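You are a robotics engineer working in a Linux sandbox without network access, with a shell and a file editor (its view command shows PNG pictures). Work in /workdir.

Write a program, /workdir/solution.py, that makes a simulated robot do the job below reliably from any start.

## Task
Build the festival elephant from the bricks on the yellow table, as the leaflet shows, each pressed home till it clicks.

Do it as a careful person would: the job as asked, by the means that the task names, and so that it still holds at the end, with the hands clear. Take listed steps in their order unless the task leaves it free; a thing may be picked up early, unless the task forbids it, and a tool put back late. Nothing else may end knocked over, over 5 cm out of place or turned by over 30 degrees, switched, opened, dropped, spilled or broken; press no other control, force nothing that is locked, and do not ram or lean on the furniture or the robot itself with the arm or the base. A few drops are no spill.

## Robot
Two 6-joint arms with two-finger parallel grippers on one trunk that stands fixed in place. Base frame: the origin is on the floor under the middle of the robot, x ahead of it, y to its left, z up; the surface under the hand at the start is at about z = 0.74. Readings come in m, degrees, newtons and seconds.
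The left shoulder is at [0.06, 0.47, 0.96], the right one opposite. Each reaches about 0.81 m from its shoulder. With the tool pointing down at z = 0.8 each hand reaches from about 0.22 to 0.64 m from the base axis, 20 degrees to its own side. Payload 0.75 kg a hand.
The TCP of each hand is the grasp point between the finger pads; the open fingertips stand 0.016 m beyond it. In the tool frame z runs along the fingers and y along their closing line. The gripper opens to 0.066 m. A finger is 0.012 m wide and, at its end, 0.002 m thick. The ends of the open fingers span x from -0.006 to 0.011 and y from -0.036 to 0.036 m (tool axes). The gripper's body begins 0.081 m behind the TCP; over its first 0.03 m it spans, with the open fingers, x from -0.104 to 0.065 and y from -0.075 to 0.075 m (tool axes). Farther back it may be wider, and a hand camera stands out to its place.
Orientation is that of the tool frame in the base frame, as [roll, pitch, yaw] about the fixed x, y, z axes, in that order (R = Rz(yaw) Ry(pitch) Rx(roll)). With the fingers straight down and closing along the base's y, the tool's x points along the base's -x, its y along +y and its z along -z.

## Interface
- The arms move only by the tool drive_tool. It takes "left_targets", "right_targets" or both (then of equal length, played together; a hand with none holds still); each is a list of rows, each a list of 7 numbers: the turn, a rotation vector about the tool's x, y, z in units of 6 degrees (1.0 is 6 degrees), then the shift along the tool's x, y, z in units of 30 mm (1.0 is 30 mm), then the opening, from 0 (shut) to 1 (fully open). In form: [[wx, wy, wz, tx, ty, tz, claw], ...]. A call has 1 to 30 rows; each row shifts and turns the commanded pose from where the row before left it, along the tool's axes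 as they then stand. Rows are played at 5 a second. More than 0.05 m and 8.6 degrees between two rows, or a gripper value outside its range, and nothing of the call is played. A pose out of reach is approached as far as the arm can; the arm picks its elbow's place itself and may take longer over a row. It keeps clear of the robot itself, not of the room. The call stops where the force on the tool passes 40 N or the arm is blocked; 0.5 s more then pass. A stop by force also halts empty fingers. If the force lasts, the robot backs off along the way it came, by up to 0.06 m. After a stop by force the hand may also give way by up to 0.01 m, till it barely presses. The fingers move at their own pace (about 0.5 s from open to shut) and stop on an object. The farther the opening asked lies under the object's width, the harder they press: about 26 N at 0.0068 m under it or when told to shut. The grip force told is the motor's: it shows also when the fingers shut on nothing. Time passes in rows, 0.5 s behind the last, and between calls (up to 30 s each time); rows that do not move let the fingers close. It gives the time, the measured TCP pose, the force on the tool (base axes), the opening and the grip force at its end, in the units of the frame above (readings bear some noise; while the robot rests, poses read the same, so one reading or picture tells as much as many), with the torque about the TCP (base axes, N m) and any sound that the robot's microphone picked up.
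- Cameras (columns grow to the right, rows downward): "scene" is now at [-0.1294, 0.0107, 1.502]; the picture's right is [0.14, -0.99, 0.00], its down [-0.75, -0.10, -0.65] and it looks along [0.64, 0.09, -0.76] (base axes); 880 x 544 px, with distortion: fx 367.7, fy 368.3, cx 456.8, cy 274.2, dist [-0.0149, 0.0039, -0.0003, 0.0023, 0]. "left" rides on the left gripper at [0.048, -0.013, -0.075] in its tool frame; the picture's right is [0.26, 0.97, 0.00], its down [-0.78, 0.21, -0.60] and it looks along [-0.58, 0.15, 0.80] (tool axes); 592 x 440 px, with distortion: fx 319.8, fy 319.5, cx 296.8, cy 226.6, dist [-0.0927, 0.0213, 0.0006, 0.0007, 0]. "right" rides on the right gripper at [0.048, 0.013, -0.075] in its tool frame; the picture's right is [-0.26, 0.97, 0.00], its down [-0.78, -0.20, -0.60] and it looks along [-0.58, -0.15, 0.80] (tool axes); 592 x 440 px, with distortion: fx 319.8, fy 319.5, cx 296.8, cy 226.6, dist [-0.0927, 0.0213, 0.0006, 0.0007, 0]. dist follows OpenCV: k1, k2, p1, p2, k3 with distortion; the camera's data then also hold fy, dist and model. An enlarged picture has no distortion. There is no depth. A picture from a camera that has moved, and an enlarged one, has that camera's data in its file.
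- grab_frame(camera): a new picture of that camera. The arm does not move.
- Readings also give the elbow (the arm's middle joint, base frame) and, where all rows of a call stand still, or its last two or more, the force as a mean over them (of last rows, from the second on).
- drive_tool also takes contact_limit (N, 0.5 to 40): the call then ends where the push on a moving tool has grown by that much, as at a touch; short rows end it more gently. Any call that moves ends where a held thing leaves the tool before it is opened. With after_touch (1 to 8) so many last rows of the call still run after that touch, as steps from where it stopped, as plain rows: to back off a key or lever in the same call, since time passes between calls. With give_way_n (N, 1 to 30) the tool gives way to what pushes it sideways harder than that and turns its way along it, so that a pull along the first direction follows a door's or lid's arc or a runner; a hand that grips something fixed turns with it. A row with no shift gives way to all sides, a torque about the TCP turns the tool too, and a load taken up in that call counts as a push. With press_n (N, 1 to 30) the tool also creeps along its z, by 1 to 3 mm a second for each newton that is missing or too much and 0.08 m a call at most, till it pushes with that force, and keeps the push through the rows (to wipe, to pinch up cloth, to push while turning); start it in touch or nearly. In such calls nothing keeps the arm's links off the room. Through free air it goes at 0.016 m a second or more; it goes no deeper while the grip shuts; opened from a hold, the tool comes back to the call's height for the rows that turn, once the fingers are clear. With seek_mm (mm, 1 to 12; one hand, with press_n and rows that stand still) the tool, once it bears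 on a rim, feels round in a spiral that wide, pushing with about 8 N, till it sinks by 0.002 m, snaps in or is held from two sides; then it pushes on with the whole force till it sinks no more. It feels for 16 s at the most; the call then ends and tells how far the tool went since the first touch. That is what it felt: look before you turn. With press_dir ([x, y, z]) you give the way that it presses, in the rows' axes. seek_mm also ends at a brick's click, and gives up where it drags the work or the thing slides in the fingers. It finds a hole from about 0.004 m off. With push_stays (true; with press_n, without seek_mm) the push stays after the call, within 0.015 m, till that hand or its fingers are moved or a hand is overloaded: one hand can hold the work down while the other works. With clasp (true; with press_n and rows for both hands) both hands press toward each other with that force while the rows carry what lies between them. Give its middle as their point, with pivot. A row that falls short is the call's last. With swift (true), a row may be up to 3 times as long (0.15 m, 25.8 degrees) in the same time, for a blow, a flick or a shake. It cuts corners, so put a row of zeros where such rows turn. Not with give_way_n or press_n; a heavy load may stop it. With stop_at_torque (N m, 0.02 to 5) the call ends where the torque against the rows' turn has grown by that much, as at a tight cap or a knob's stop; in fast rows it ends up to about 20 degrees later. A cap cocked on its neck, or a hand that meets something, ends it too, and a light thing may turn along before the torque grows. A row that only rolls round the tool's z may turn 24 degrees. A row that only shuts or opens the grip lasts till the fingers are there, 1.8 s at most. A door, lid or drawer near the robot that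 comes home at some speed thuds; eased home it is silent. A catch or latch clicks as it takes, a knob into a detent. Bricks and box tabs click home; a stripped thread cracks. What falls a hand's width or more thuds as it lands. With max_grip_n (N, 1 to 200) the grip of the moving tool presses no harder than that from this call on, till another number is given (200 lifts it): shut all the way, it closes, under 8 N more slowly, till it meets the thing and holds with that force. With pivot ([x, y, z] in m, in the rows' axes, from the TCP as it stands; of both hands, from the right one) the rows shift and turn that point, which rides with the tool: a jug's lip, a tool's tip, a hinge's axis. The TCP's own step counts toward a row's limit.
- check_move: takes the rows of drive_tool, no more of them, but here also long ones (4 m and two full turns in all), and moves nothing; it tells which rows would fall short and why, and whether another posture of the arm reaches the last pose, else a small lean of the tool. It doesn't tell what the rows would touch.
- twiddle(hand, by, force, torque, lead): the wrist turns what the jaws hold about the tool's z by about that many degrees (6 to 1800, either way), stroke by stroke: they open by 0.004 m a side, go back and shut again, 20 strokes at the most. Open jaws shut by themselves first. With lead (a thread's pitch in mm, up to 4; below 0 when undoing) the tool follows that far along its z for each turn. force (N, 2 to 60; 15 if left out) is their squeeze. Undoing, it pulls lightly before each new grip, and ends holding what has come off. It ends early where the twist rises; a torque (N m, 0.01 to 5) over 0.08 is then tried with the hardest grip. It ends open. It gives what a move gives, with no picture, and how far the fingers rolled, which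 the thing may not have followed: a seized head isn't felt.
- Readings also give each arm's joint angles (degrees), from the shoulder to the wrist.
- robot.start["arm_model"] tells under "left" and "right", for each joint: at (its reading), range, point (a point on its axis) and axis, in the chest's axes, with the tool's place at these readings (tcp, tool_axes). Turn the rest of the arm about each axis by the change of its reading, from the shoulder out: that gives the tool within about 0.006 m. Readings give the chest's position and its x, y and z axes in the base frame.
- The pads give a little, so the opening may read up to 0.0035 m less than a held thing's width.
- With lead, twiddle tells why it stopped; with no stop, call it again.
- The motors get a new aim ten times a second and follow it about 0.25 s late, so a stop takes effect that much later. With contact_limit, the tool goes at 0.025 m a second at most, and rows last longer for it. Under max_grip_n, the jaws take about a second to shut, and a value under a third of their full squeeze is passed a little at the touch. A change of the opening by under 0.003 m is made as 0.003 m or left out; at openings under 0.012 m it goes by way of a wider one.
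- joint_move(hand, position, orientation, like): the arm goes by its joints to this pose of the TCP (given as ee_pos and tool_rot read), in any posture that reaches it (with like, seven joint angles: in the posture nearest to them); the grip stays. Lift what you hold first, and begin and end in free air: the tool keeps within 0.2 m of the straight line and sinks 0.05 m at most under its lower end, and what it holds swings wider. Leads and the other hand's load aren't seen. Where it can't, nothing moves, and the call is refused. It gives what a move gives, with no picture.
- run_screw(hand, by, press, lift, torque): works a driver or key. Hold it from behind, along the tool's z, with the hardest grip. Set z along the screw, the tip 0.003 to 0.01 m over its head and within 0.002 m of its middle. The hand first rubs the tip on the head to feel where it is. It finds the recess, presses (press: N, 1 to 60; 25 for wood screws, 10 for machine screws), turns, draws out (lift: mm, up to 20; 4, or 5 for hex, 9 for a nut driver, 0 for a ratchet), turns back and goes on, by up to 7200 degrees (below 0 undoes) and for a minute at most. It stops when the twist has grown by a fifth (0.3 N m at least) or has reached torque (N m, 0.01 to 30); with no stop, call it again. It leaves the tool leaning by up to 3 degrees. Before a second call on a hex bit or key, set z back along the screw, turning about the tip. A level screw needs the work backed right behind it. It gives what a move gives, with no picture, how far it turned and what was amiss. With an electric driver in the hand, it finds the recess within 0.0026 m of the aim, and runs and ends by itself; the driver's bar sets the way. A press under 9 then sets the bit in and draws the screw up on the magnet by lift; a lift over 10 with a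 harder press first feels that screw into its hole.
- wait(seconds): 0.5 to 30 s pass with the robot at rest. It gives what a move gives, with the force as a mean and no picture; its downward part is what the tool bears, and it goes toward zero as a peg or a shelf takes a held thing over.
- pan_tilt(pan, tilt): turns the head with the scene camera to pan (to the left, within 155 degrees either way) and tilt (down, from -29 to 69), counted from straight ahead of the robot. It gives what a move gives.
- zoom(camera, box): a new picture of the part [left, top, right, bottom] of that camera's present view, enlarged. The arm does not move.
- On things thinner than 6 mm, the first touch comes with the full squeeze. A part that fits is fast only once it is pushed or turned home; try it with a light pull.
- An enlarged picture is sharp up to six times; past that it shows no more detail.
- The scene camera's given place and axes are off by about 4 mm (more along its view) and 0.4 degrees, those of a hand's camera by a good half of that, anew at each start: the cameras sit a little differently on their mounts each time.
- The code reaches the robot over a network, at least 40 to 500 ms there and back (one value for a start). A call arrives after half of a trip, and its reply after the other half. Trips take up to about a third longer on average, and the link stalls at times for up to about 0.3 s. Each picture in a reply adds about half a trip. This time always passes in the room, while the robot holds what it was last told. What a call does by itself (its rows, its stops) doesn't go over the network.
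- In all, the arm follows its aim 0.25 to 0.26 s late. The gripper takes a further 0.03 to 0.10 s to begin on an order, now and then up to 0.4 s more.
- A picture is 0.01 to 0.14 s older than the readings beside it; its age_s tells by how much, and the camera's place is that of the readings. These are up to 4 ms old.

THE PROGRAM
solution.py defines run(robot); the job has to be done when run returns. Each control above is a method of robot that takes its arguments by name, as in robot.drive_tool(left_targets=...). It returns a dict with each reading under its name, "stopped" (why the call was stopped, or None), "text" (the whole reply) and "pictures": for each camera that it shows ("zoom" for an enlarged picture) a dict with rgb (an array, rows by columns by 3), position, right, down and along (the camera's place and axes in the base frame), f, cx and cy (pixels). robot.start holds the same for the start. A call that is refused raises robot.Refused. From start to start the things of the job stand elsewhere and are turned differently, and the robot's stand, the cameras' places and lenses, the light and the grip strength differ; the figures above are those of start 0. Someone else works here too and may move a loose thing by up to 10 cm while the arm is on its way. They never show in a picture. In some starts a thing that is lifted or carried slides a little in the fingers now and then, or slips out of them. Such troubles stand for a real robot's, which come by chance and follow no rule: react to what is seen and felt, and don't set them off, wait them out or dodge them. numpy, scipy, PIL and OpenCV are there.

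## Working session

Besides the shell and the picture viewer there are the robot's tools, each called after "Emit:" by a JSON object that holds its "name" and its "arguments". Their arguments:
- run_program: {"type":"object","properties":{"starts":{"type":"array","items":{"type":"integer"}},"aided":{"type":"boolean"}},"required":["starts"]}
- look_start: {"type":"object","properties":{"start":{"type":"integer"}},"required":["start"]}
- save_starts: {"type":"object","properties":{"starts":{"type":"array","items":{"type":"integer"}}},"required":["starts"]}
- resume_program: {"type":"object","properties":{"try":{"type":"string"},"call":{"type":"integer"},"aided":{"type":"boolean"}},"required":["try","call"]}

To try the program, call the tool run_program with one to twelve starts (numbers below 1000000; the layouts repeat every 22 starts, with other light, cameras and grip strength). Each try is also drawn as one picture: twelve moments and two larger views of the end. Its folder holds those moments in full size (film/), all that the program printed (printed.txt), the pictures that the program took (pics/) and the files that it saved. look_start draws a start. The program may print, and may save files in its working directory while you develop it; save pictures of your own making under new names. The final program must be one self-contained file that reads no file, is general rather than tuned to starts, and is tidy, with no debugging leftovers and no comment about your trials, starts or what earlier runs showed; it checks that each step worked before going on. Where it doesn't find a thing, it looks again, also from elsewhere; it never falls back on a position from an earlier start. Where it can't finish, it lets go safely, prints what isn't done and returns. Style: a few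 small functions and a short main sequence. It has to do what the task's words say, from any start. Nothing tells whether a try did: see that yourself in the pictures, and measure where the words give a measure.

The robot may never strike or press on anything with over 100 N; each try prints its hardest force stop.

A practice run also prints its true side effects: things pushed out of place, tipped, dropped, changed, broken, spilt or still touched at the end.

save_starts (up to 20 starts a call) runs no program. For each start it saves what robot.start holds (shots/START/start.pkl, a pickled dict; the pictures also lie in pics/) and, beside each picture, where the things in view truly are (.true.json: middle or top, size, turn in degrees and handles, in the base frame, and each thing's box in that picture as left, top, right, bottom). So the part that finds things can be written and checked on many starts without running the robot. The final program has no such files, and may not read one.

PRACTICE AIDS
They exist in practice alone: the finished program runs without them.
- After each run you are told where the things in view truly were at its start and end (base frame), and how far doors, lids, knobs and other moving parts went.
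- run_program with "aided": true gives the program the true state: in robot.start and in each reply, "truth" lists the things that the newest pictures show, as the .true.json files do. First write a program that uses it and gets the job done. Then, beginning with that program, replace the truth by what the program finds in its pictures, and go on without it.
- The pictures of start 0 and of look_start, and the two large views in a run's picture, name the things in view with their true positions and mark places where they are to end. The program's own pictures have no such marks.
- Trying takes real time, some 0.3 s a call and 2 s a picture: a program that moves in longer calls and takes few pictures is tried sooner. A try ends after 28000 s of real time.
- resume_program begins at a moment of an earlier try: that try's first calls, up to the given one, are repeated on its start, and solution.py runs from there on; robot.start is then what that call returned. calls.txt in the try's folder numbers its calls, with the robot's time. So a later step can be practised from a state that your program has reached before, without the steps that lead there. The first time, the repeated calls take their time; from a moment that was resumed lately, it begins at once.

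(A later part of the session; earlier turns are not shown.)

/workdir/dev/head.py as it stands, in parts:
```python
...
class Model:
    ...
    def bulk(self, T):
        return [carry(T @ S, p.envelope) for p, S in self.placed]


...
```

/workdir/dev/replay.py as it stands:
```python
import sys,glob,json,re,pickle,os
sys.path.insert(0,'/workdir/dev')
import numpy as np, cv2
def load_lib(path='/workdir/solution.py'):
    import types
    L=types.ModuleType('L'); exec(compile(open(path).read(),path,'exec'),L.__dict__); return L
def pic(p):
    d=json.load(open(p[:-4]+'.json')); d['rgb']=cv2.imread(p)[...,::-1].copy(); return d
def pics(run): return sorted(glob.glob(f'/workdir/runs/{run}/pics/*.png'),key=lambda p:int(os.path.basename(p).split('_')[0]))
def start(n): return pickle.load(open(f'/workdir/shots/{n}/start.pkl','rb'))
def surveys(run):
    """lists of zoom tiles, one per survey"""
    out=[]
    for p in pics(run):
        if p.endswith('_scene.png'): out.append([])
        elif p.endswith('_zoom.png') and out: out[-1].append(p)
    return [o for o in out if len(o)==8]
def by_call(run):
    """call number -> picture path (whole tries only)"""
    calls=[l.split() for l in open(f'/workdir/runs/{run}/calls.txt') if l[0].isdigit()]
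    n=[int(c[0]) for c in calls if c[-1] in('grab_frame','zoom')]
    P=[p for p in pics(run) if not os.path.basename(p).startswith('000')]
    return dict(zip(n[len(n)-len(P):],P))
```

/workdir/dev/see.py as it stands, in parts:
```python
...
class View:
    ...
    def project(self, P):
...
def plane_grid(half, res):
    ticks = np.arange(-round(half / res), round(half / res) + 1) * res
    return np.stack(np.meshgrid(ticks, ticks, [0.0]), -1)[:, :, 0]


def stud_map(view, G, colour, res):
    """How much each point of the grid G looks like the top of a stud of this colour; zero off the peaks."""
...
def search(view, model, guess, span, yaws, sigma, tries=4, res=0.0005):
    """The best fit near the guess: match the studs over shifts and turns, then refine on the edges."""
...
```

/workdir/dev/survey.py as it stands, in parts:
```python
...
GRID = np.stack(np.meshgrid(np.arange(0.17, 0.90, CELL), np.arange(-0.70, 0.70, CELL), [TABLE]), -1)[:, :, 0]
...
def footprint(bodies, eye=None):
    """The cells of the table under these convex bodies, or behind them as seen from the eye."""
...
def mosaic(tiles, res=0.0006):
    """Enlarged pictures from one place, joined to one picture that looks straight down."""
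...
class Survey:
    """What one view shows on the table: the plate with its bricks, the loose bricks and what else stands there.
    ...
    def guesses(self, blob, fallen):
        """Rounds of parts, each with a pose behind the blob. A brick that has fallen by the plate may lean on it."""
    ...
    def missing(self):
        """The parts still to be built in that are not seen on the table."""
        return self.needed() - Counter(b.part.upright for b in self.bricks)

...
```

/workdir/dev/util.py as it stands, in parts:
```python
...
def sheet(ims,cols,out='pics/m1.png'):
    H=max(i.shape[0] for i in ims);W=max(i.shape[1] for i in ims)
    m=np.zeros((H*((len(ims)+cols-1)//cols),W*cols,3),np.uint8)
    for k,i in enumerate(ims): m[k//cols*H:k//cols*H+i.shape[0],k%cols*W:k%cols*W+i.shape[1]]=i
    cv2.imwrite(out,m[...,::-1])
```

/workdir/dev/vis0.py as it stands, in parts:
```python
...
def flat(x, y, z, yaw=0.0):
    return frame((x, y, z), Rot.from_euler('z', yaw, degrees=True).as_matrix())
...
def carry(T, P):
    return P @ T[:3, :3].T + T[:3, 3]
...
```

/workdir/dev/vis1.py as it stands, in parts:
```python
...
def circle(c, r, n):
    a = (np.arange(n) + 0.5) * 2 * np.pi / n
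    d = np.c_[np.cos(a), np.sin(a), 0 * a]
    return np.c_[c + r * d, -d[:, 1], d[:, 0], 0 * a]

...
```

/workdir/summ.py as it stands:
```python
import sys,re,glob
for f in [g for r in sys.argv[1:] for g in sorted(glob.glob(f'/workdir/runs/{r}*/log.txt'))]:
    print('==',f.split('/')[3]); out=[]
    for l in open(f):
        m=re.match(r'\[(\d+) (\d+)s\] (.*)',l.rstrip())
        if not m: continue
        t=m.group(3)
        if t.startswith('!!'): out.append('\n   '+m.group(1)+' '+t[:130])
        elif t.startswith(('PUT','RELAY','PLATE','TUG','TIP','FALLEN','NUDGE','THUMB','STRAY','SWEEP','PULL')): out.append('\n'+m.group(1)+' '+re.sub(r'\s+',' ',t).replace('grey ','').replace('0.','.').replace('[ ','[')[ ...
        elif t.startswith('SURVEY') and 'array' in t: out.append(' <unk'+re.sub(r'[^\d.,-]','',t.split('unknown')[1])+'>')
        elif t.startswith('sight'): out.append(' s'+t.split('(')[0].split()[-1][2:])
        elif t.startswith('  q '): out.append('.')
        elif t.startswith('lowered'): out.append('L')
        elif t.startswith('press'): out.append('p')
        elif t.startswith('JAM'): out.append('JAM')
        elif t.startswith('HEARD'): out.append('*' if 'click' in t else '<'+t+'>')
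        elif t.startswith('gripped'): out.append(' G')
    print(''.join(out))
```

Emit:
{"name": "run_program", "arguments": {"starts": [9,10,12,13,14,15,16,17,19]}}

```text
start 9: the program ran to its end; ended at 729 s after 772 calls; force stops 0; side effects: none; picture: runs/039_start9/film.png
truly, at the start (base frame, m): green base plate middle [0.647, 0.199, 0.745], turned 84.0 degrees; grey two-by-two brick middle [0.521, 0.191, 0.752], turned 70.0 degrees; grey two-by-two brick middle [0.569, -0.226, 0.752], turned 156.0 degrees; grey two-by-six brick middle [0.305, 0.273, 0.752], turned 20.0 degrees; grey two-by-two sloped brick middle [0.414, 0.318, 0.752], turned 172.0 degrees; grey one-by-two brick middle [0.398, 0.266, 0.752], turned 85.0 degrees; red two-by-four brick middle [0.495, -0.218, 0.752], turned 10.0 degrees; grey two-by-four brick middle [0.426, 0.063, 0.752], turned 65.0 degrees; pink two-by-four brick middle [0.451, 0.189, 0.752], turned -71.0 degrees; grey two-by-two sloped brick middle [0.582, -0.03, 0.752], turned -159.0 degrees; blue two-by-two brick middle [0.688, 0.44, 0.752], turned -162.0 degrees; orange round brick middle [0.415, -0.054, 0.752], turned -133.0 degrees
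truly, at the end (base frame, m): green base plate middle [0.486, 0.369, 0.745], turned 92.0 degrees; grey two-by-two brick middle [0.488, 0.321, 0.758], turned 2.0 degrees; grey two-by-two brick middle [0.485, 0.385, 0.758], turned 92.0 degrees; grey two-by-six brick middle [0.486, 0.353, 0.777], turned -88.0 degrees; grey two-by-two sloped brick middle [0.484, 0.433, 0.758], turned 92.0 degrees; grey one-by-two brick middle [0.484, 0.425, 0.777], turned 2.0 degrees; red two-by-four brick middle [0.487, 0.337, 0.796], turned 92.0 degrees; grey two-by-four brick middle [0.485, 0.401, 0.797], turned 92.0 degrees; pink two-by-four brick middle [0.485, 0.385, 0.816], turned 2.0 degrees; grey two-by-two sloped brick middle [0.484, 0.417, 0.816], turned 92.0 degrees; blue two-by-two brick middle [0.487, 0.337, 0.816], turned 92.0 degrees; orange round brick middle [0.487, 0.338, 0.835], turned -178.0 degrees
Looking again: a thing seems to have moved
The elephant is built.

start 10: the program ran to its end; ended at 1004 s after 819 calls; force stops 0; side effects: none; picture: runs/039_start10/film.png
truly, at the start (base frame, m): green base plate middle [0.524, -0.123, 0.745], turned 98.0 degrees; grey two-by-two brick middle [0.633, -0.072, 0.752], turned -4.0 degrees; grey two-by-two brick middle [0.451, -0.341, 0.752], turned -136.0 degrees; grey two-by-six brick middle [0.46, 0.223, 0.752], turned 35.0 degrees; grey two-by-two sloped brick middle [0.522, 0.122, 0.752], turned 116.0 degrees; grey one-by-two brick middle [0.586, 0.321, 0.752], turned -99.0 degrees; red two-by-four brick middle [0.611, -0.288, 0.752], turned 3.0 degrees; grey two-by-four brick middle [0.388, -0.113, 0.752], turned 88.0 degrees; pink two-by-four brick middle [0.341, -0.216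, 0.752], turned -28.0 degrees; grey two-by-two sloped brick middle [0.494, 0.301, 0.752], turned 69.0 degrees; blue two-by-two brick middle [0.663, 0.093, 0.752], turned 116.0 degrees; orange round brick middle [0.718, -0.2, 0.752], turned -87.0 degrees
truly, at the end (base frame, m): green base plate middle [0.464, -0.293, 0.745], turned 96.0 degrees; grey two-by-two brick middle [0.462, -0.277, 0.758], turned 96.0 degrees; grey two-by-two brick middle [0.469, -0.34, 0.758], turned -84.0 degrees; grey two-by-six brick middle [0.466, -0.309, 0.777], turned 96.0 degrees; grey two-by-two sloped brick middle [0.457, -0.229, 0.758], turned 96.0 degrees; grey one-by-two brick middle [0.458, -0.237, 0.777], turned -174.0 degrees; red two-by-four brick middle [0.467, -0.325, 0.797], turned 96.0 degrees; grey two-by-four brick middle [0.46, -0.261, 0.797], turned 96.0 degrees; pink two-by-four brick middle [0.462, -0.277, 0.816], turned 6.0 degrees; grey two-by-two sloped brick middle [0.459, -0.245, 0.816], turned 96.0 degrees; blue two-by-two brick middle [0.467, -0.325, 0.816], turned -174.0 degrees; orange round brick middle [0.467, -0.325, 0.835], turned 6.0 degrees
Looking again: a thing seems to have moved
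The elephant is built.

start 12: the program ran to its end; ended at 594 s after 634 calls; force stops 0; side effects: none; picture: runs/039_start12/film.png
truly, at the start (base frame, m): green base plate middle [0.519, 0.189, 0.745], turned -92.0 degrees; grey two-by-two brick middle [0.306, 0.589, 0.752], turned 126.0 degrees; grey two-by-two brick middle [0.417, 0.009, 0.752], turned -124.0 degrees; grey two-by-six brick middle [0.627, 0.211, 0.752], turned -114.0 degrees; grey two-by-two sloped brick middle [0.58, 0.409, 0.752], turned 10.0 degrees; grey one-by-two brick middle [0.413, 0.597, 0.752], turned 22.0 degrees; red two-by-four brick middle [0.451, -0.065, 0.752], turned -19.0 degrees; grey two-by-four brick middle [0.596, -0.175, 0.752], turned 138.0 degrees; pink two-by-four brick middle [0.315, 0.296, 0.752], turned 137.0 degrees; grey two-by-two sloped brick middle [0.353, 0.202, 0.752], turned 61.0 degrees; blue two-by-two brick middle [0.31, 0.386, 0.752], turned 110.0 degrees; orange round brick middle [0.391, 0.126, 0.752], turned -51.0 degrees
truly, at the end (base frame, m): green base plate middle [0.46, 0.246, 0.745], turned -93.0 degrees; grey two-by-two brick middle [0.458, 0.198, 0.758], turned -3.0 degrees; grey two-by-two brick middle [0.461, 0.262, 0.758], turned 177.0 degrees; grey two-by-six brick middle [0.459, 0.23, 0.777], turned 87.0 degrees; grey two-by-two sloped brick middle [0.463, 0.294, 0.816], turned 87.0 degrees; grey one-by-two brick middle [0.463, 0.302, 0.777], turned -3.0 degrees; red two-by-four brick middle [0.459, 0.214, 0.797], turned 87.0 degrees; grey two-by-four brick middle [0.462, 0.278, 0.797], turned -93.0 degrees; pink two-by-four brick middle [0.461, 0.262, 0.816], turned 177.0 degrees; grey two-by-two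 sloped brick middle [0.464, 0.31, 0.758], turned 87.0 degrees; blue two-by-two brick middle [0.458, 0.214, 0.816], turned -3.0 degrees; orange round brick middle [0.458, 0.214, 0.835], turned -93.0 degrees
The elephant is built.

start 13: the program ran to its end; ended at 789 s after 775 calls; force stops 0; side effects: none; picture: runs/039_start13/film.png
truly, at the start (base frame, m): green base plate middle [0.389, -0.071, 0.745], turned 7.0 degrees; grey two-by-two brick middle [0.593, 0.003, 0.752], turned -140.0 degrees; grey two-by-two brick middle [0.7, -0.23, 0.752], turned -175.0 degrees; grey two-by-six brick middle [0.52, 0.019, 0.752], turned -107.0 degrees; grey two-by-two sloped brick middle [0.605, 0.223, 0.752], turned -141.0 degrees; grey one-by-two brick middle [0.468, 0.401, 0.752], turned -98.0 degrees; red two-by-four brick middle [0.523, -0.169, 0.752], turned -94.0 degrees; grey two-by-four brick middle [0.497, -0.317, 0.752], turned -158.0 degrees; pink two-by-four brick middle [0.357, -0.203, 0.752], turned 92.0 degrees; grey two-by-two sloped brick middle [0.539, 0.392, 0.752], turned 46.0 degrees; blue two-by-two brick middle [0.41, 0.18, 0.752], turned 2.0 degrees; orange round brick middle [0.598, -0.19, 0.752], turned 167.0 degrees
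truly, at the end (base frame, m): green base plate middle [0.385, -0.195, 0.745], turned 7.0 degrees; grey two-by-two brick middle [0.401, -0.193, 0.758], turned -173.0 degrees; grey two-by-two brick middle [0.337, -0.201, 0.758], turned -173.0 degrees; grey two-by-six brick middle [0.369, -0.197, 0.777], turned -173.0 degrees; grey two-by-two sloped brick middle [0.448, -0.188, 0.758], turned 7.0 degrees; grey one-by-two brick middle [0.44, -0.189, 0.777], turned 97.0 degrees; red two-by-four brick middle [0.353, -0.199, 0.797], turned -173.0 degrees; grey two-by-four brick middle [0.416, -0.192, 0.797], turned -173.0 degrees; pink two-by-four brick middle [0.4, -0.194, 0.816], turned 96.0 degrees; grey two-by-two sloped brick middle [0.432, -0.19, 0.816], turned 6.0 degrees; blue two-by-two brick middle [0.353, -0.199, 0.816], turned -83.0 degrees; orange round brick middle [0.353, -0.199, 0.835], turned -173.0 degrees
The elephant is built.

start 14: the program ran to its end; ended at 1405 s after 1042 calls; force stops 0; side effects: none; picture: runs/039_start14/film.png
truly, at the start (base frame, m): green base plate middle [0.509, -0.184, 0.745], turned 89.0 degrees; grey two-by-two brick middle [0.58, -0.037, 0.752], turned -20.0 degrees; grey two-by-two brick middle [0.395, -0.417, 0.752], turned -77.0 degrees; grey two-by-six brick middle [0.343, -0.107, 0.752], turned 61.0 degrees; grey two-by-two sloped brick middle [0.637, -0.113, 0.752], turned 133.0 degrees; grey one-by-two brick middle [0.537, 0.03, 0.752], turned 159.0 degrees; red two-by-four brick middle [0.641, -0.245, 0.752], turned -45.0 degrees; grey two-by-four brick middle [0.523, -0.33, 0.752], turned -100.0 degrees; pink two-by-four brick middle [0.571, -0.435, 0.752], turned 6.0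 degrees; grey two-by-two sloped brick middle [0.352, 0.074, 0.752], turned -118.0 degrees; blue two-by-two brick middle [0.523, 0.267, 0.752], turned -142.0 degrees; orange round brick middle [0.394, -0.229, 0.752], turned 13.0 degrees
truly, at the end (base frame, m): green base plate middle [0.42, -0.26, 0.745], turned 90.0 degrees; grey two-by-two brick middle [0.42, -0.244, 0.758], turned 0.0 degrees; grey two-by-two brick middle [0.42, -0.308, 0.758], turned 0.0 degrees; grey two-by-six brick middle [0.42, -0.276, 0.777], turned 90.0 degrees; grey two-by-two sloped brick middle [0.42, -0.212, 0.816], turned 90.0 degrees; grey one-by-two brick middle [0.42, -0.204, 0.777], turned 180.0 degrees; red two-by-four brick middle [0.42, -0.292, 0.797], turned 90.0 degrees; grey two-by-four brick middle [0.42, -0.228, 0.797], turned -90.0 degrees; pink two-by-four brick middle [0.42, -0.244, 0.816], turned 0.0 degrees; grey two-by-two sloped brick middle [0.42, -0.196, 0.758], turned 90.0 degrees; blue two-by-two brick middle [0.42, -0.292, 0.816], turned -90.0 degrees; orange round brick middle [0.42, -0.292, 0.835], turned 90.0 degrees
Looking again: the grey 2x2 is not to be seen
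Looking again: the grey 2x2 is not to be seen
Looking again: the plate is not where it was seen
Looking again: a thing seems to have moved
The elephant is built.

start 15: the program ran to its end; ended at 849 s after 864 calls; force stops 0; side effects: none; picture: runs/039_start15/film.png
truly, at the start (base frame, m): green base plate middle [0.412, -0.101, 0.745], turned -94.0 degrees; grey two-by-two brick middle [0.374, 0.277, 0.752], turned -85.0 degrees; grey two-by-two brick middle [0.255, -0.357, 0.752], turned -2.0 degrees; grey two-by-six brick middle [0.604, 0.167, 0.752], turned -5.0 degrees; grey two-by-two sloped brick middle [0.641, 0.062, 0.752], turned 87.0 degrees; grey one-by-two brick middle [0.313, -0.041, 0.752], turned -157.0 degrees; red two-by-four brick middle [0.472, -0.337, 0.752], turned -116.0 degrees; grey two-by-four brick middle [0.231, -0.189, 0.752], turned -38.0 degrees; pink two-by-four brick middle [0.522, -0.157, 0.752], turned -135.0 degrees; grey two-by-two sloped brick middle [0.475, 0.053, 0.752], turned -9.0 degrees; blue two-by-two brick middle [0.455, 0.229, 0.752], turned 154.0 degrees; orange round brick middle [0.675, -0.239, 0.752], turned 25.0 degrees
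truly, at the end (base frame, m): green base plate middle [0.401, -0.203, 0.745], turned -94.0 degrees; grey two-by-two brick middle [0.402, -0.187, 0.758], turned -94.0 degrees; grey two-by-two brick middle [0.398, -0.251, 0.758], turned -94.0 degrees; grey two-by-six brick middle [0.4, -0.219, 0.777], turned -94.0 degrees; grey two-by-two sloped brick middle [0.405, -0.155, 0.816], turned 86.0 degrees; grey one-by-two brick middle [0.405, -0.148, 0.777], turned 176.0 degrees; red two-by-four brick middle [0.399, -0.235, 0.797], turned -94.0 degrees; grey two-by-four brick middle [0.404, -0.171, 0.796], turned -94.0 degrees; pink two-by-four brick middle [0.402, -0.187, 0.816], turned 176.0 degrees; grey two-by-two sloped brick middle [0.406, -0.14, 0.758], turned 86.0 degrees; blue two-by-two brick middle [0.399, -0.235, 0.816], turned -4.0 degrees; orange round brick middle [0.399, -0.235, 0.835], turned 86.0 degrees
Looking again: the left hand was stopped: stopped in row 8 (left hand): the held thing left the tool; the commanded pose is now the measured one
Looking again: the grey 2x4 has slid too far in the fingers
Looking again: the right hand was stopped: stopped in row 8 (right hand): the held thing left the tool; the commanded pose is now the measured one
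The elephant is built.

start 16: the program ran to its end; ended at 782 s after 836 calls; force stops 0; side effects: none; picture: runs/039_start16/film.png
truly, at the start (base frame, m): green base plate middle [0.307, -0.08, 0.745], turned -82.0 degrees; grey two-by-two brick middle [0.545, 0.442, 0.752], turned 137.0 degrees; grey two-by-two brick middle [0.301, 0.236, 0.752], turned 114.0 degrees; grey two-by-six brick middle [0.453, 0.18, 0.752], turned -63.0 degrees; grey two-by-two sloped brick middle [0.348, 0.451, 0.752], turned -5.0 degrees; grey one-by-two brick middle [0.498, 0.561, 0.752], turned 22.0 degrees; red two-by-four brick middle [0.683, 0.179, 0.752], turned -55.0 degrees; grey two-by-four brick middle [0.467, 0.286, 0.752], turned -31.0 degrees; pink two-by-four brick middle [0.542, -0.077, 0.752], turned -49.0 degrees; grey two-by-two sloped brick middle [0.671, 0.316, 0.752], turned 154.0 degrees; blue two-by-two brick middle [0.602, 0.291, 0.752], turned -96.0 degrees; orange round brick middle [0.527, 0.135, 0.752], turned -15.0 degrees
truly, at the end (base frame, m): green base plate middle [0.391, -0.194, 0.745], turned -82.0 degrees; grey two-by-two brick middle [0.388, -0.178, 0.758], turned -172.0 degrees; grey two-by-two brick middle [0.397, -0.241, 0.758], turned -172.0 degrees; grey two-by-six brick middle [0.393, -0.21, 0.777], turned -82.0 degrees; grey two-by-two sloped brick middle [0.382, -0.131, 0.758], turned 98.0 degrees; grey one-by-two brick middle [0.383, -0.139, 0.777], turned 8.0 degrees; red two-by-four brick middle [0.395, -0.226, 0.797], turned 98.0 degrees; grey two-by-four brick middle [0.386, -0.162, 0.797], turned -82.0 degrees; pink two-by-four brick middle [0.388, -0.178, 0.816], turned -172.0 degrees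; grey two-by-two sloped brick middle [0.384, -0.147, 0.816], turned 98.0 degrees; blue two-by-two brick middle [0.395, -0.226, 0.816], turned -82.0 degrees; orange round brick middle [0.395, -0.226, 0.835], turned 8.0 degrees
The elephant is built.

start 17: the program ran to its end; ended at 1058 s after 764 calls; force stops 0; side effects: none; picture: runs/039_start17/film.png
truly, at the start (base frame, m): green base plate middle [0.329, 0.199, 0.745], turned 11.0 degrees; grey two-by-two brick middle [0.442, -0.008, 0.752], turned 77.0 degrees; grey two-by-two brick middle [0.392, -0.181, 0.752], turned -5.0 degrees; grey two-by-six brick middle [0.519, 0.066, 0.752], turned 4.0 degrees; grey two-by-two sloped brick middle [0.47, 0.338, 0.752], turned 12.0 degrees; grey one-by-two brick middle [0.45, 0.122, 0.752], turned 162.0 degrees; red two-by-four brick middle [0.592, -0.318, 0.752], turned 70.0 degrees; grey two-by-four brick middle [0.561, -0.17, 0.752], turned -34.0 degrees; pink two-by-four brick middle [0.345, -0.064, 0.752], turned 158.0 degrees; grey two-by-two sloped brick middle [0.387, 0.414, 0.752], turned -135.0 degrees; blue two-by-two brick middle [0.565, 0.266, 0.752], turned 97.0 degrees; orange round brick middle [0.539, 0.001, 0.752], turned -154.0 degrees
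truly, at the end (base frame, m): green base plate middle [0.319, 0.201, 0.745], turned 12.0 degrees; grey two-by-two brick middle [0.273, 0.191, 0.758], turned 102.0 degrees; grey two-by-two brick middle [0.335, 0.205, 0.758], turned 102.0 degrees; grey two-by-six brick middle [0.304, 0.198, 0.777], turned 12.0 degrees; red two-by-four brick middle [0.288, 0.194, 0.797], turned -168.0 degrees; pink two-by-four brick middle [0.335, 0.205, 0.816], turned -77.0 degrees; grey two-by-two sloped brick middle [0.366, 0.212, 0.816], turned 13.0 degrees; blue two-by-two brick middle [0.288, 0.194, 0.816], turned 102.0 degrees; orange round brick middle [0.288, 0.194, 0.835], turned -78.0 degrees
Looking again: a thing seems to have moved
Looking again: the grey 2x2 is not where it was seen
The elephant is built.

start 19: the program ran to its end; ended at 817 s after 911 calls; force stops 0; side effects: none; picture: runs/039_start19/film.png
truly, at the start (base frame, m): green base plate middle [0.537, -0.039, 0.745], turned -72.0 degrees; grey two-by-two brick middle [0.418, 0.111, 0.752], turned -148.0 degrees; grey two-by-two brick middle [0.445, -0.221, 0.752], turned -2.0 degrees; grey two-by-six brick middle [0.595, 0.241, 0.752], turned 7.0 degrees; grey two-by-two sloped brick middle [0.323, 0.251, 0.752], turned 164.0 degrees; grey one-by-two brick middle [0.364, 0.107, 0.752], turned -105.0 degrees; red two-by-four brick middle [0.588, -0.324, 0.752], turned 176.0 degrees; grey two-by-four brick middle [0.411, -0.067, 0.752], turned -22.0 degrees; pink two-by-four brick middle [0.594, -0.247, 0.752], turned 113.0 degrees; grey two-by-two sloped brick middle [0.604, 0.15, 0.752], turned -172.0 degrees; blue two-by-two brick middle [0.516, 0.308, 0.752],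 turned 169.0 degrees; orange round brick middle [0.664, -0.101, 0.752], turned -94.0 degrees
truly, at the end (base frame, m): green base plate middle [0.442, 0.243, 0.745], turned -71.0 degrees; grey two-by-two brick middle [0.457, 0.198, 0.758], turned -71.0 degrees; grey two-by-two brick middle [0.436, 0.258, 0.758], turned 19.0 degrees; grey two-by-six brick middle [0.447, 0.228, 0.777], turned -71.0 degrees; grey two-by-two sloped brick middle [0.421, 0.304, 0.758], turned 109.0 degrees; grey one-by-two brick middle [0.423, 0.296, 0.777], turned -161.0 degrees; red two-by-four brick middle [0.452, 0.213, 0.797], turned -71.0 degrees; grey two-by-four brick middle [0.431, 0.273, 0.797], turned 109.0 degrees; pink two-by-four brick middle [0.436, 0.258, 0.816], turned 19.0 degrees; grey two-by-two sloped brick middle [0.426, 0.289, 0.816], turned 109.0 degrees; blue two-by-two brick middle [0.452, 0.213, 0.816], turned 109.0 degrees; orange round brick middle [0.452, 0.213, 0.835], turned -71.0 degrees
Looking again: a thing seems to have moved
Looking again: the grey 2x2 is not where it was seen
The elephant is built.
```

```bash
cd /workdir; grep -h FINAL runs/039*/log.txt; python summ.py 039_start14 039_start15 039_start17 | cut -c1-200
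```

```text
[819 1249s] FINAL [0.88, 0.31, 0.32, 0.29, 0.39, 0.27, 0.7, 0.16, 0.88, 0.68, 0.57, 0.84]
[634 910s] FINAL [0.89, 0.35, 0.32, 0.33, 0.35, 0.22, 0.81, 0.25, 0.88, 0.72, 0.48, 0.78]
[775 1125s] FINAL [0.88, 0.34, 0.3, 0.36, 0.31, 0.0, 0.76, 0.32, 0.81, 0.73, 0.46, 0.78]
[1042 2334s] FINAL [0.88, 0.26, 0.31, 0.29, 0.38, 0.25, 0.74, 0.18, 0.85, 0.68, 0.53, 0.8]
[864 1274s] FINAL [0.84, 0.29, 0.27, 0.26, 0.4, 0.32, 0.81, 0.23, 0.85, 0.72, 0.51, 0.77]
[836 1168s] FINAL [0.88, 0.35, 0.31, 0.29, 0.39, 0.25, 0.69, 0.13, 0.87, 0.66, 0.53, 0.8]
[764 1358s] FINAL [0.88, 0.41, 0.33, 0.43, 0.0, 0.0, 0.79, 0.28, 0.83, 0.72, 0.51, 0.81]
[911 1263s] FINAL [0.88, 0.35, 0.32, 0.37, 0.38, 0.27, 0.84, 0.32, 0.88, 0.7, 0.48, 0.77]
[772 1071s] FINAL [0.85, 0.28, 0.27, 0.29, 0.34, 0.22, 0.81, 0.32, 0.83, 0.72, 0.47, 0.76]
== 039_start14
 <unk0.603,-0.045,0.557,0.024>
12 RELAY orange round [.4 -.237] roll 0 right t0 [.298 -.348]: s81 s8 s78 G <unk0.603,-0.045,0.557,0.024>
38 RELAY 2x4 [.529 -.338] roll 0 right t0 [.49 -.508]: s83 s81 s8 G <unk0.603,-0.044,0.557,0.024>
64 PLATE right [.512 -.191] t0 [-.082 -.069]: s92 <unk0.603,-0.045,0.557,0.024> s89
87 PUT 0 2x2 right [.402 -.427]: s8 s8 s8 G....Lp.p.pppp.
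116 PULL True .009374177749271406: <unk0.603,-0.045,0.557,0.024> s88
139 SWEEP left [.468 .104] []:
143 SWEEP left [.22 .06] []:
146 SWEEP right [.22 -.06] []:
149 SWEEP left [.22 .33] []:
152 SWEEP right [.22 -.33] []:
155 SWEEP right [.511 -.256] []:
158 SWEEP left [.28 .02] []:
161 SWEEP right [.28 -.02] []:
164 SWEEP left [.28 .25] []:
167 SWEEP right [.28 -.25] []:
   168 !! the grey 2x2 is not to be seen <unk0.603,-0.044,0.557,0.024> s88
184 SWEEP left [.47 .107] []:
188 SWEEP left [.217 .057] []:
191 SWEEP right [.221 -.07 ] []:
194 SWEEP left [.228 .319] []:
197 SWEEP right [.216 -.327] []:
200 SWEEP right [.517 -.254] []:
203 SWEEP left [.278 .033] []:
206 SWEEP right [.289 -.025] []:
209 SWEEP left [.282 .264] []:
212 SWEEP right [.278 -.234] []:
   213 !! the grey 2x2 is not to be seen <unk0.603,-0.044,0.557,0.024> s88
229 SWEEP left [.456 .091] [('2x2', array([.589, -.03 , .74 ]))]:
231 TUG 2x2 [.589 -.03 ] right t-40 yaw 170 True [-.116 -.06 ]: s75 <unk0.557,0.024> s88
256 PUT 1 2x2 right [.469 -.103]: s84 s78 s83 G......Lp...Lp....Lp.*p <unk0.557,0.024> s87
325 PUT 2 2x6 right [.346 -.115]: s88 s88 s87 G....Lp.p.p.*p <unk0.557,0.024>
366 RELAY slope [.354 .068] roll 0 left t0 [.314 -.012]: s76 s76 s77 G <unk0.557,0.024> s85
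396 PUT 3 slope right [.313 -.013]: s78 s74 s73 s71 s72 G......Lp...Lp.*p <unk0.557,0.024> s84
464 SWEEP left [.467 .104] []:
468 SWEEP left [.22 .06] []:
471 SWEEP right [.22 -.06] []:
474 SWEEP left [.22 .33] []:
477 SWEEP right [.22 -.33] []:
480 SWEEP right [.506 -.257] [('1x2', array([.425, -.211, .749]))]:
481 PUT 4 1x2 right [.425 -.211]: s8 s75 s81 s8 G<HEARD pop>
   502 !! the plate is not where it was seen <unk0.557,0.024> s84
523 SWEEP left [.468 .105] []:
527 SWEEP left [.226 .044] []:
530 SWEEP right [.214 -.048] []:
533 SWEEP left [.23 .317] []:
536 SWEEP right [.226 -.331] []:
539 SWEEP right [.507 -.261] [('tumbled 1x2', array([.43 , -.221, .751]))]:
540 RELAY tumbled 1x2 [.43 -.221] roll 50 right t0 [.434 -.149]: s42
   542 !! a thing seems to have moved <unk0.557,0.024> s84
563 SWEEP left [.473 .113] [('1x2', array([.544, .031, .74 ]))]:
565 RELAY 1x2 [.544 .031] roll 0 left t-37 [.426 -.092]: s75 s78 s78 G <unk0.44,-0.1> s84
599 SWEEP right [.428 -.095] [('1x2', array([.428, -.1 , .74 ]))]:
600 PUT 4 1x2 right [.428 -.1 ]: s78 s8 s8 G....Lp.p....Lp...Lp.p...Lp....Lp.*p*
688 TUG red 2x4 [.649 -.252] right t-40 yaw 19 True [-.118 .054]: s8 s83
712 PUT 5 red 2x4 right [.528 -.195]: s87 s87 s84 G...Lp.p.pp*p s82
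753 PUT 6 2x4 right [.489 -.506]: s83 s82 s79 G.....Lp.p.*p s83
798 PUT 7 pink 2x4 right [.579 -.444]: s85 s83 s81 G.....Lp.*p
839 TUG slope [.643 -.12 ] right t-40 yaw 80 True [-.13 .004]: s75
861 TUG slope [.513 -.111] right t-25 yaw 89 True [-.03 -.018]: s77 s83
885 PUT 8 slope right [.482 -.129]: s76 s78 s77 G.....Lp.*p
926 RELAY blue 2x2 [.524 .261] roll 0 left t0 [.314 -.012]: s85 s84 s83 G s83
955 PUT 9 blue 2x2 right [.311 -.015]: s86 s83 s84 G......Lp.*p s82
1001 PUT 10 orange round right [.296 -.348]: s82 s81 s77 s77 G....Lp.*p
== 039_start15
 <unk0.329,-0.039>
12 PLATE right [.423 -.099] t0 [-.013 -.101]: s9 s89
34 PUT 0 2x2 right [.262 -.351]: s78 s78 s78 s79 G....Lp.*p
74 RELAY 2x2 [.377 .277] roll 0 left t0 [.282 .02 ]: s79 s8 s82 G
   82 !! the left hand was stopped: stopped in row 8 (left hand): the held thing left the tool; the commanded pose is now the measured o
96 RELAY 2x2 [.345 .195] roll 0 left t0 [.282 .02 ]: s75 s78 s8 G s88
124 PUT 1 2x2 right [.287 .02 ]: s85 s76 s82 G....Lp.pp*p
163 RELAY 2x6 [.607 .168] roll 0 left t-30 [.314 -.124]: s8 s82 s81 G s88
192 PUT 2 2x6 right [.318 -.124]: s85 s85 s86 G....Lp.p.*p
231 RELAY slope [.478 .054] roll 0 left t-10 [.282 .02 ]: s73 s74 s75 G s84
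260 PUT 3 slope right [.285 .022]: s76 s75 s79 G....Lp.*p s84
300 PUT 4 1x2 right [.318 -.038]: s79 s78 s8 G......L*p s84
344 PUT 5 red 2x4 right [.479 -.332]: s87 s85 s84 G.....Lp.p.*p
387 RELAY 2x4 [.237 -.185] roll 0 right t20 [.314 -.06 ]: s83 s84 s81 s83 G s83
419 PUT 6 2x4 right [.316 -.058]: s8 s8 s82 G..
   439 !! the grey 2x4 has slid too far in the fingers s84
455 PUT 6 2x4 right [.317 -.06 ]: s83 s82 s82 G.....Lp.*p s84
498 PUT 7 pink 2x4 right [.526 -.153]: s85 s83 s82 G.....Lp.*p
539 TUG slope [.642 .064] left t-40 yaw 80 True [-.087 .097]: s71
561 RELAY slope [.555 .158] roll 0 left t-10 [.362 -.028]: s76 s75 s73 G s82
590 PUT 8 slope right [.364 -.026]: s77 s77 s77 G......Lp.*p
634 RELAY blue 2x2 [.459 .229] roll 0 left t0 [.346 -.012]: s81 s84 s83 G s82
663 PUT 9 blue 2x2 right [.35 -.011]: s84 s83 s84 s85 s85 s85 G<HEARD thud>
   681 !! the right hand was stopped: stopped in row 8 (right hand): the held thing left the tool; the commanded pose is now the measured <unk>
694 RELAY tumbled blue 2x2 [.37 -.047] roll 89 right t38 [.372 -.035]: s92 s91 s87 G <unk>
721 RELAY tumbled blue 2x2 [.362 -.02 ] roll 84 right t38 [.375 -.053]: s66 s64 s58 G s82
749 PUT 9 blue 2x2 right [.362 -.04 ]: s86 s84 s84 G....Lp.*p
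787 RELAY orange round [.677 -.234] roll 0 right t-30 [.57 -.3 ]: s75 s76 s76 G s81
816 PUT 10 orange round right [.563 -.301]: s84 s82 s79 G.....Lp..Lp.*p
== 039_start17
 <unk0.455,0.138>
12 RELAY 2x2 [.437 .006] roll 0 left t-10 [.394 .052]: s79
   14 !! a thing seems to have moved <unk0.456,0.139>
28 RELAY 2x2 [.437 .006] roll 0 left t-10 [.394 .052]: s8 s81 s8 G <unk0.456,0.138> s84
57 PUT 0 2x2 left [.394 .053]: s79 s76 s8 G...Lp.*p <unk0.456,0.139>
91 RELAY 2x2 [.388 -.167] roll 0 right t0 [.314 .036]: s01
   93 !! the grey 2x2 is not where it was seen <unk0.455,0.138>
107 RELAY 2x2 [.445 -.187] roll 0 right t0 [.314 .036]: s84 s82 s81 G s82
135 PUT 1 2x2 left [.325 .044]: s79 s79 s8 G......Lp...Lp.p.pppppp.
182 PULL True .009013138385325026: <unk0.455,0.139>
198 RELAY 2x6 [.514 .08 ] roll 0 left t-20 [.378 .068]: s8 s82 s8 s81 s82 G s82
232 PUT 2 2x6 left [.38 .068]: s87 s86 s87 G....Lp.p.p.p.p*p <unk0.456,0.139> s81
279 PUT 3 slope left [.463 .352]: s77 s78 s79 G....Lp.*p <unk0.456,0.139> s79
324 SWEEP left [.456 .139] [('1x2', array([.444, .136, .74 ]))]:
325 PUT 4 1x2 left [.444 .136]: s77 s75 s79 G......Lp.p.p.ppp*p
376 RELAY red 2x4 [.588 -.302] roll 0 right t0 [.298 .036]: s88 s88 s84 G s79
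405 PUT 5 red 2x4 left [.307 .04 ]: s84 s84 s86 G.....Lp.p.p*p
449 RELAY 2x4 [.557 -.155] roll 0 right t-20 [.378 .052]: s86 s84 s83 G s8
478 PUT 6 2x4 left [.384 .056]: s8 s8 s83 s81 s82 G....Lp.p.*p
524 RELAY pink 2x4 [.342 -.051] roll 0 right t0 [.314 .004]: s88 s85 s81 G s81
553 PUT 7 pink 2x4 left [.319 .01 ]: s84 s82 s83 G....Lp.*p s79
593 PUT 8 slope left [.381 .428]: s75 s75 s76 G...Lp.*p s8
631 PUT 9 blue 2x2 left [.56 .281]: s86 s85 s85 s84 s83 s85 G......Lp.p*p
685 RELAY orange round [.533 .015] roll 0 left t-30 [.442 .1 ]: s75 s75 s73 s69 s74 G s78
720 PUT 10 orange round left [.44 .099]: s8 s79 s77 G......Lp.*p
```

View /workdir/runs/039_start14/film.png

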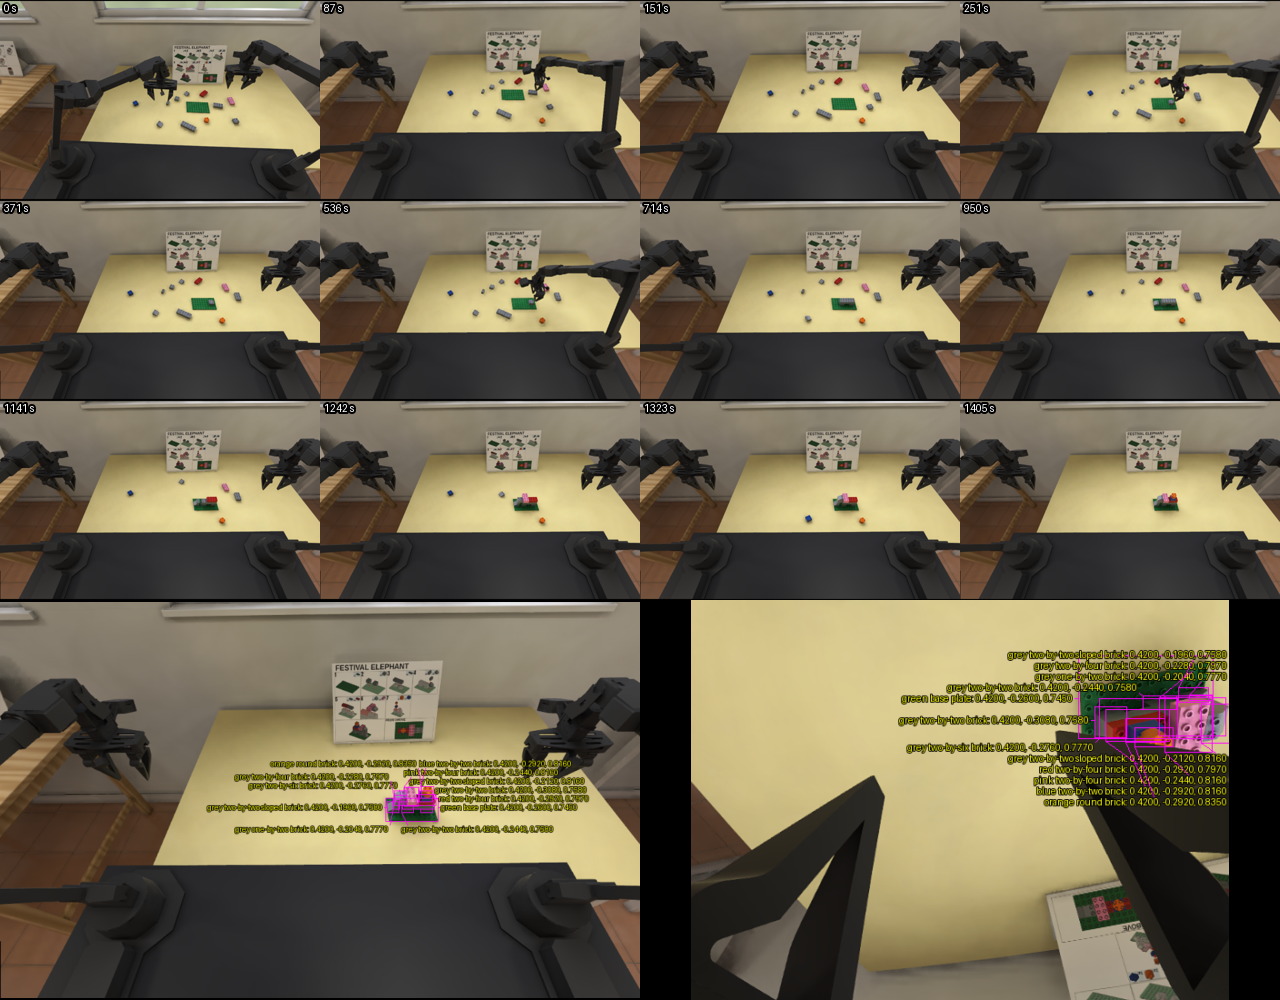

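```bash
cd /workdir/dev && cat > t51.py <<'EOF'
from replay import *
from util import sheet
import time
L=load_lib(); np.set_printoptions(precision=3,suppress=True,linewidth=200)
ims=[]
for run in ('039_start14','039_start15','039_start17'):
    v=L.mosaic([pic(p) for p in surveys(run)[0]])
    t0=time.time(); S=L.Survey(v,0); print(run,time.time()-t0,[p.name for p in S.missing()])
    for u in S.unknown:
        P=L.GRID[u].mean(0); c=v.project(P[None])[0].astype(int)
        im=cv2.resize(v.rgb[c[1]-60:c[1]+60,c[0]-60:c[0]+60],None,fx=3,fy=3,interpolation=cv2.INTER_CUBIC)
        im2=im.copy()
        for q in v.project(L.GRID[u]): cv2.circle(im2,tuple(((q-c+60)*3).astype(int)),1,(255,0,0),-1)
        ims+=[im,im2]
        print(P,u.sum()*4,np.bincount(S.tint[u]))
        for gs in S.guesses(u,False):
            for part,guess in gs:
                fit=L.search(v,part.model,guess,0.02,range(0,part.period,5),L.ON_TABLE,2)
                cover=L.footprint(part.model.bulk(fit.pose),v.eye)&S.shown
                print('   ',part.name,round(fit.quality,2),round((cover&~S.bare).sum()/(cover.sum()+1),2),round((cover&u).sum()/cover.sum(),2))
        G=L.carry(guess@L.flat(0,0,part.studs[0,2]),L.plane_grid(0.04,0.0005))
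        s=L.stud_map(v,G,'grey',0.0005); print(s[s>0])
sheet(ims,4,'../pics/m1.png')
EOF
python t51.py
```

```text
039_start14 38.60289001464844 ['grey 2x2', 'grey 1x2']
[ 0.603 -0.045  0.74 ] 1180 [  0 295]
    grey 2x2 0.81 0.61 0.59
    grey 2x6 0.22 0.27 0.26
    grey slope 0.67 0.53 0.52
    grey 1x2 0.78 0.52 0.5
    grey 2x4 0.35 0.38 0.37
[0.699 0.46  0.814 0.676 0.82 ]
[0.557 0.024 0.74 ] 612 [  0 153]
    grey 2x2 0.42 0.32 0.31
    grey slope 0.62 0.37 0.36
    grey 1x2 0.77 0.54 0.53
    grey 2x4 0.0 0.22 0.21
[0.685 0.801]
039_start15 11.267075061798096 ['grey 1x2']
[ 0.329 -0.039  0.74 ] 608 [  0 152]
    grey 2x2 0.37 0.37 0.36
    grey slope 0.58 0.43 0.42
    grey 1x2 0.71 0.65 0.63
    grey 2x4 0.0 0.22 0.22
[0.79  0.477 0.718]
039_start17 14.834509372711182 ['grey 1x2']
[0.455 0.138 0.74 ] 724 [  0 181]
    grey 2x2 0.44 0.41 0.4
    grey slope 0.66 0.47 0.45
    grey 1x2 0.81 0.64 0.62
    grey 2x4 0.0 0.26 0.24
[0.701 0.806]
```

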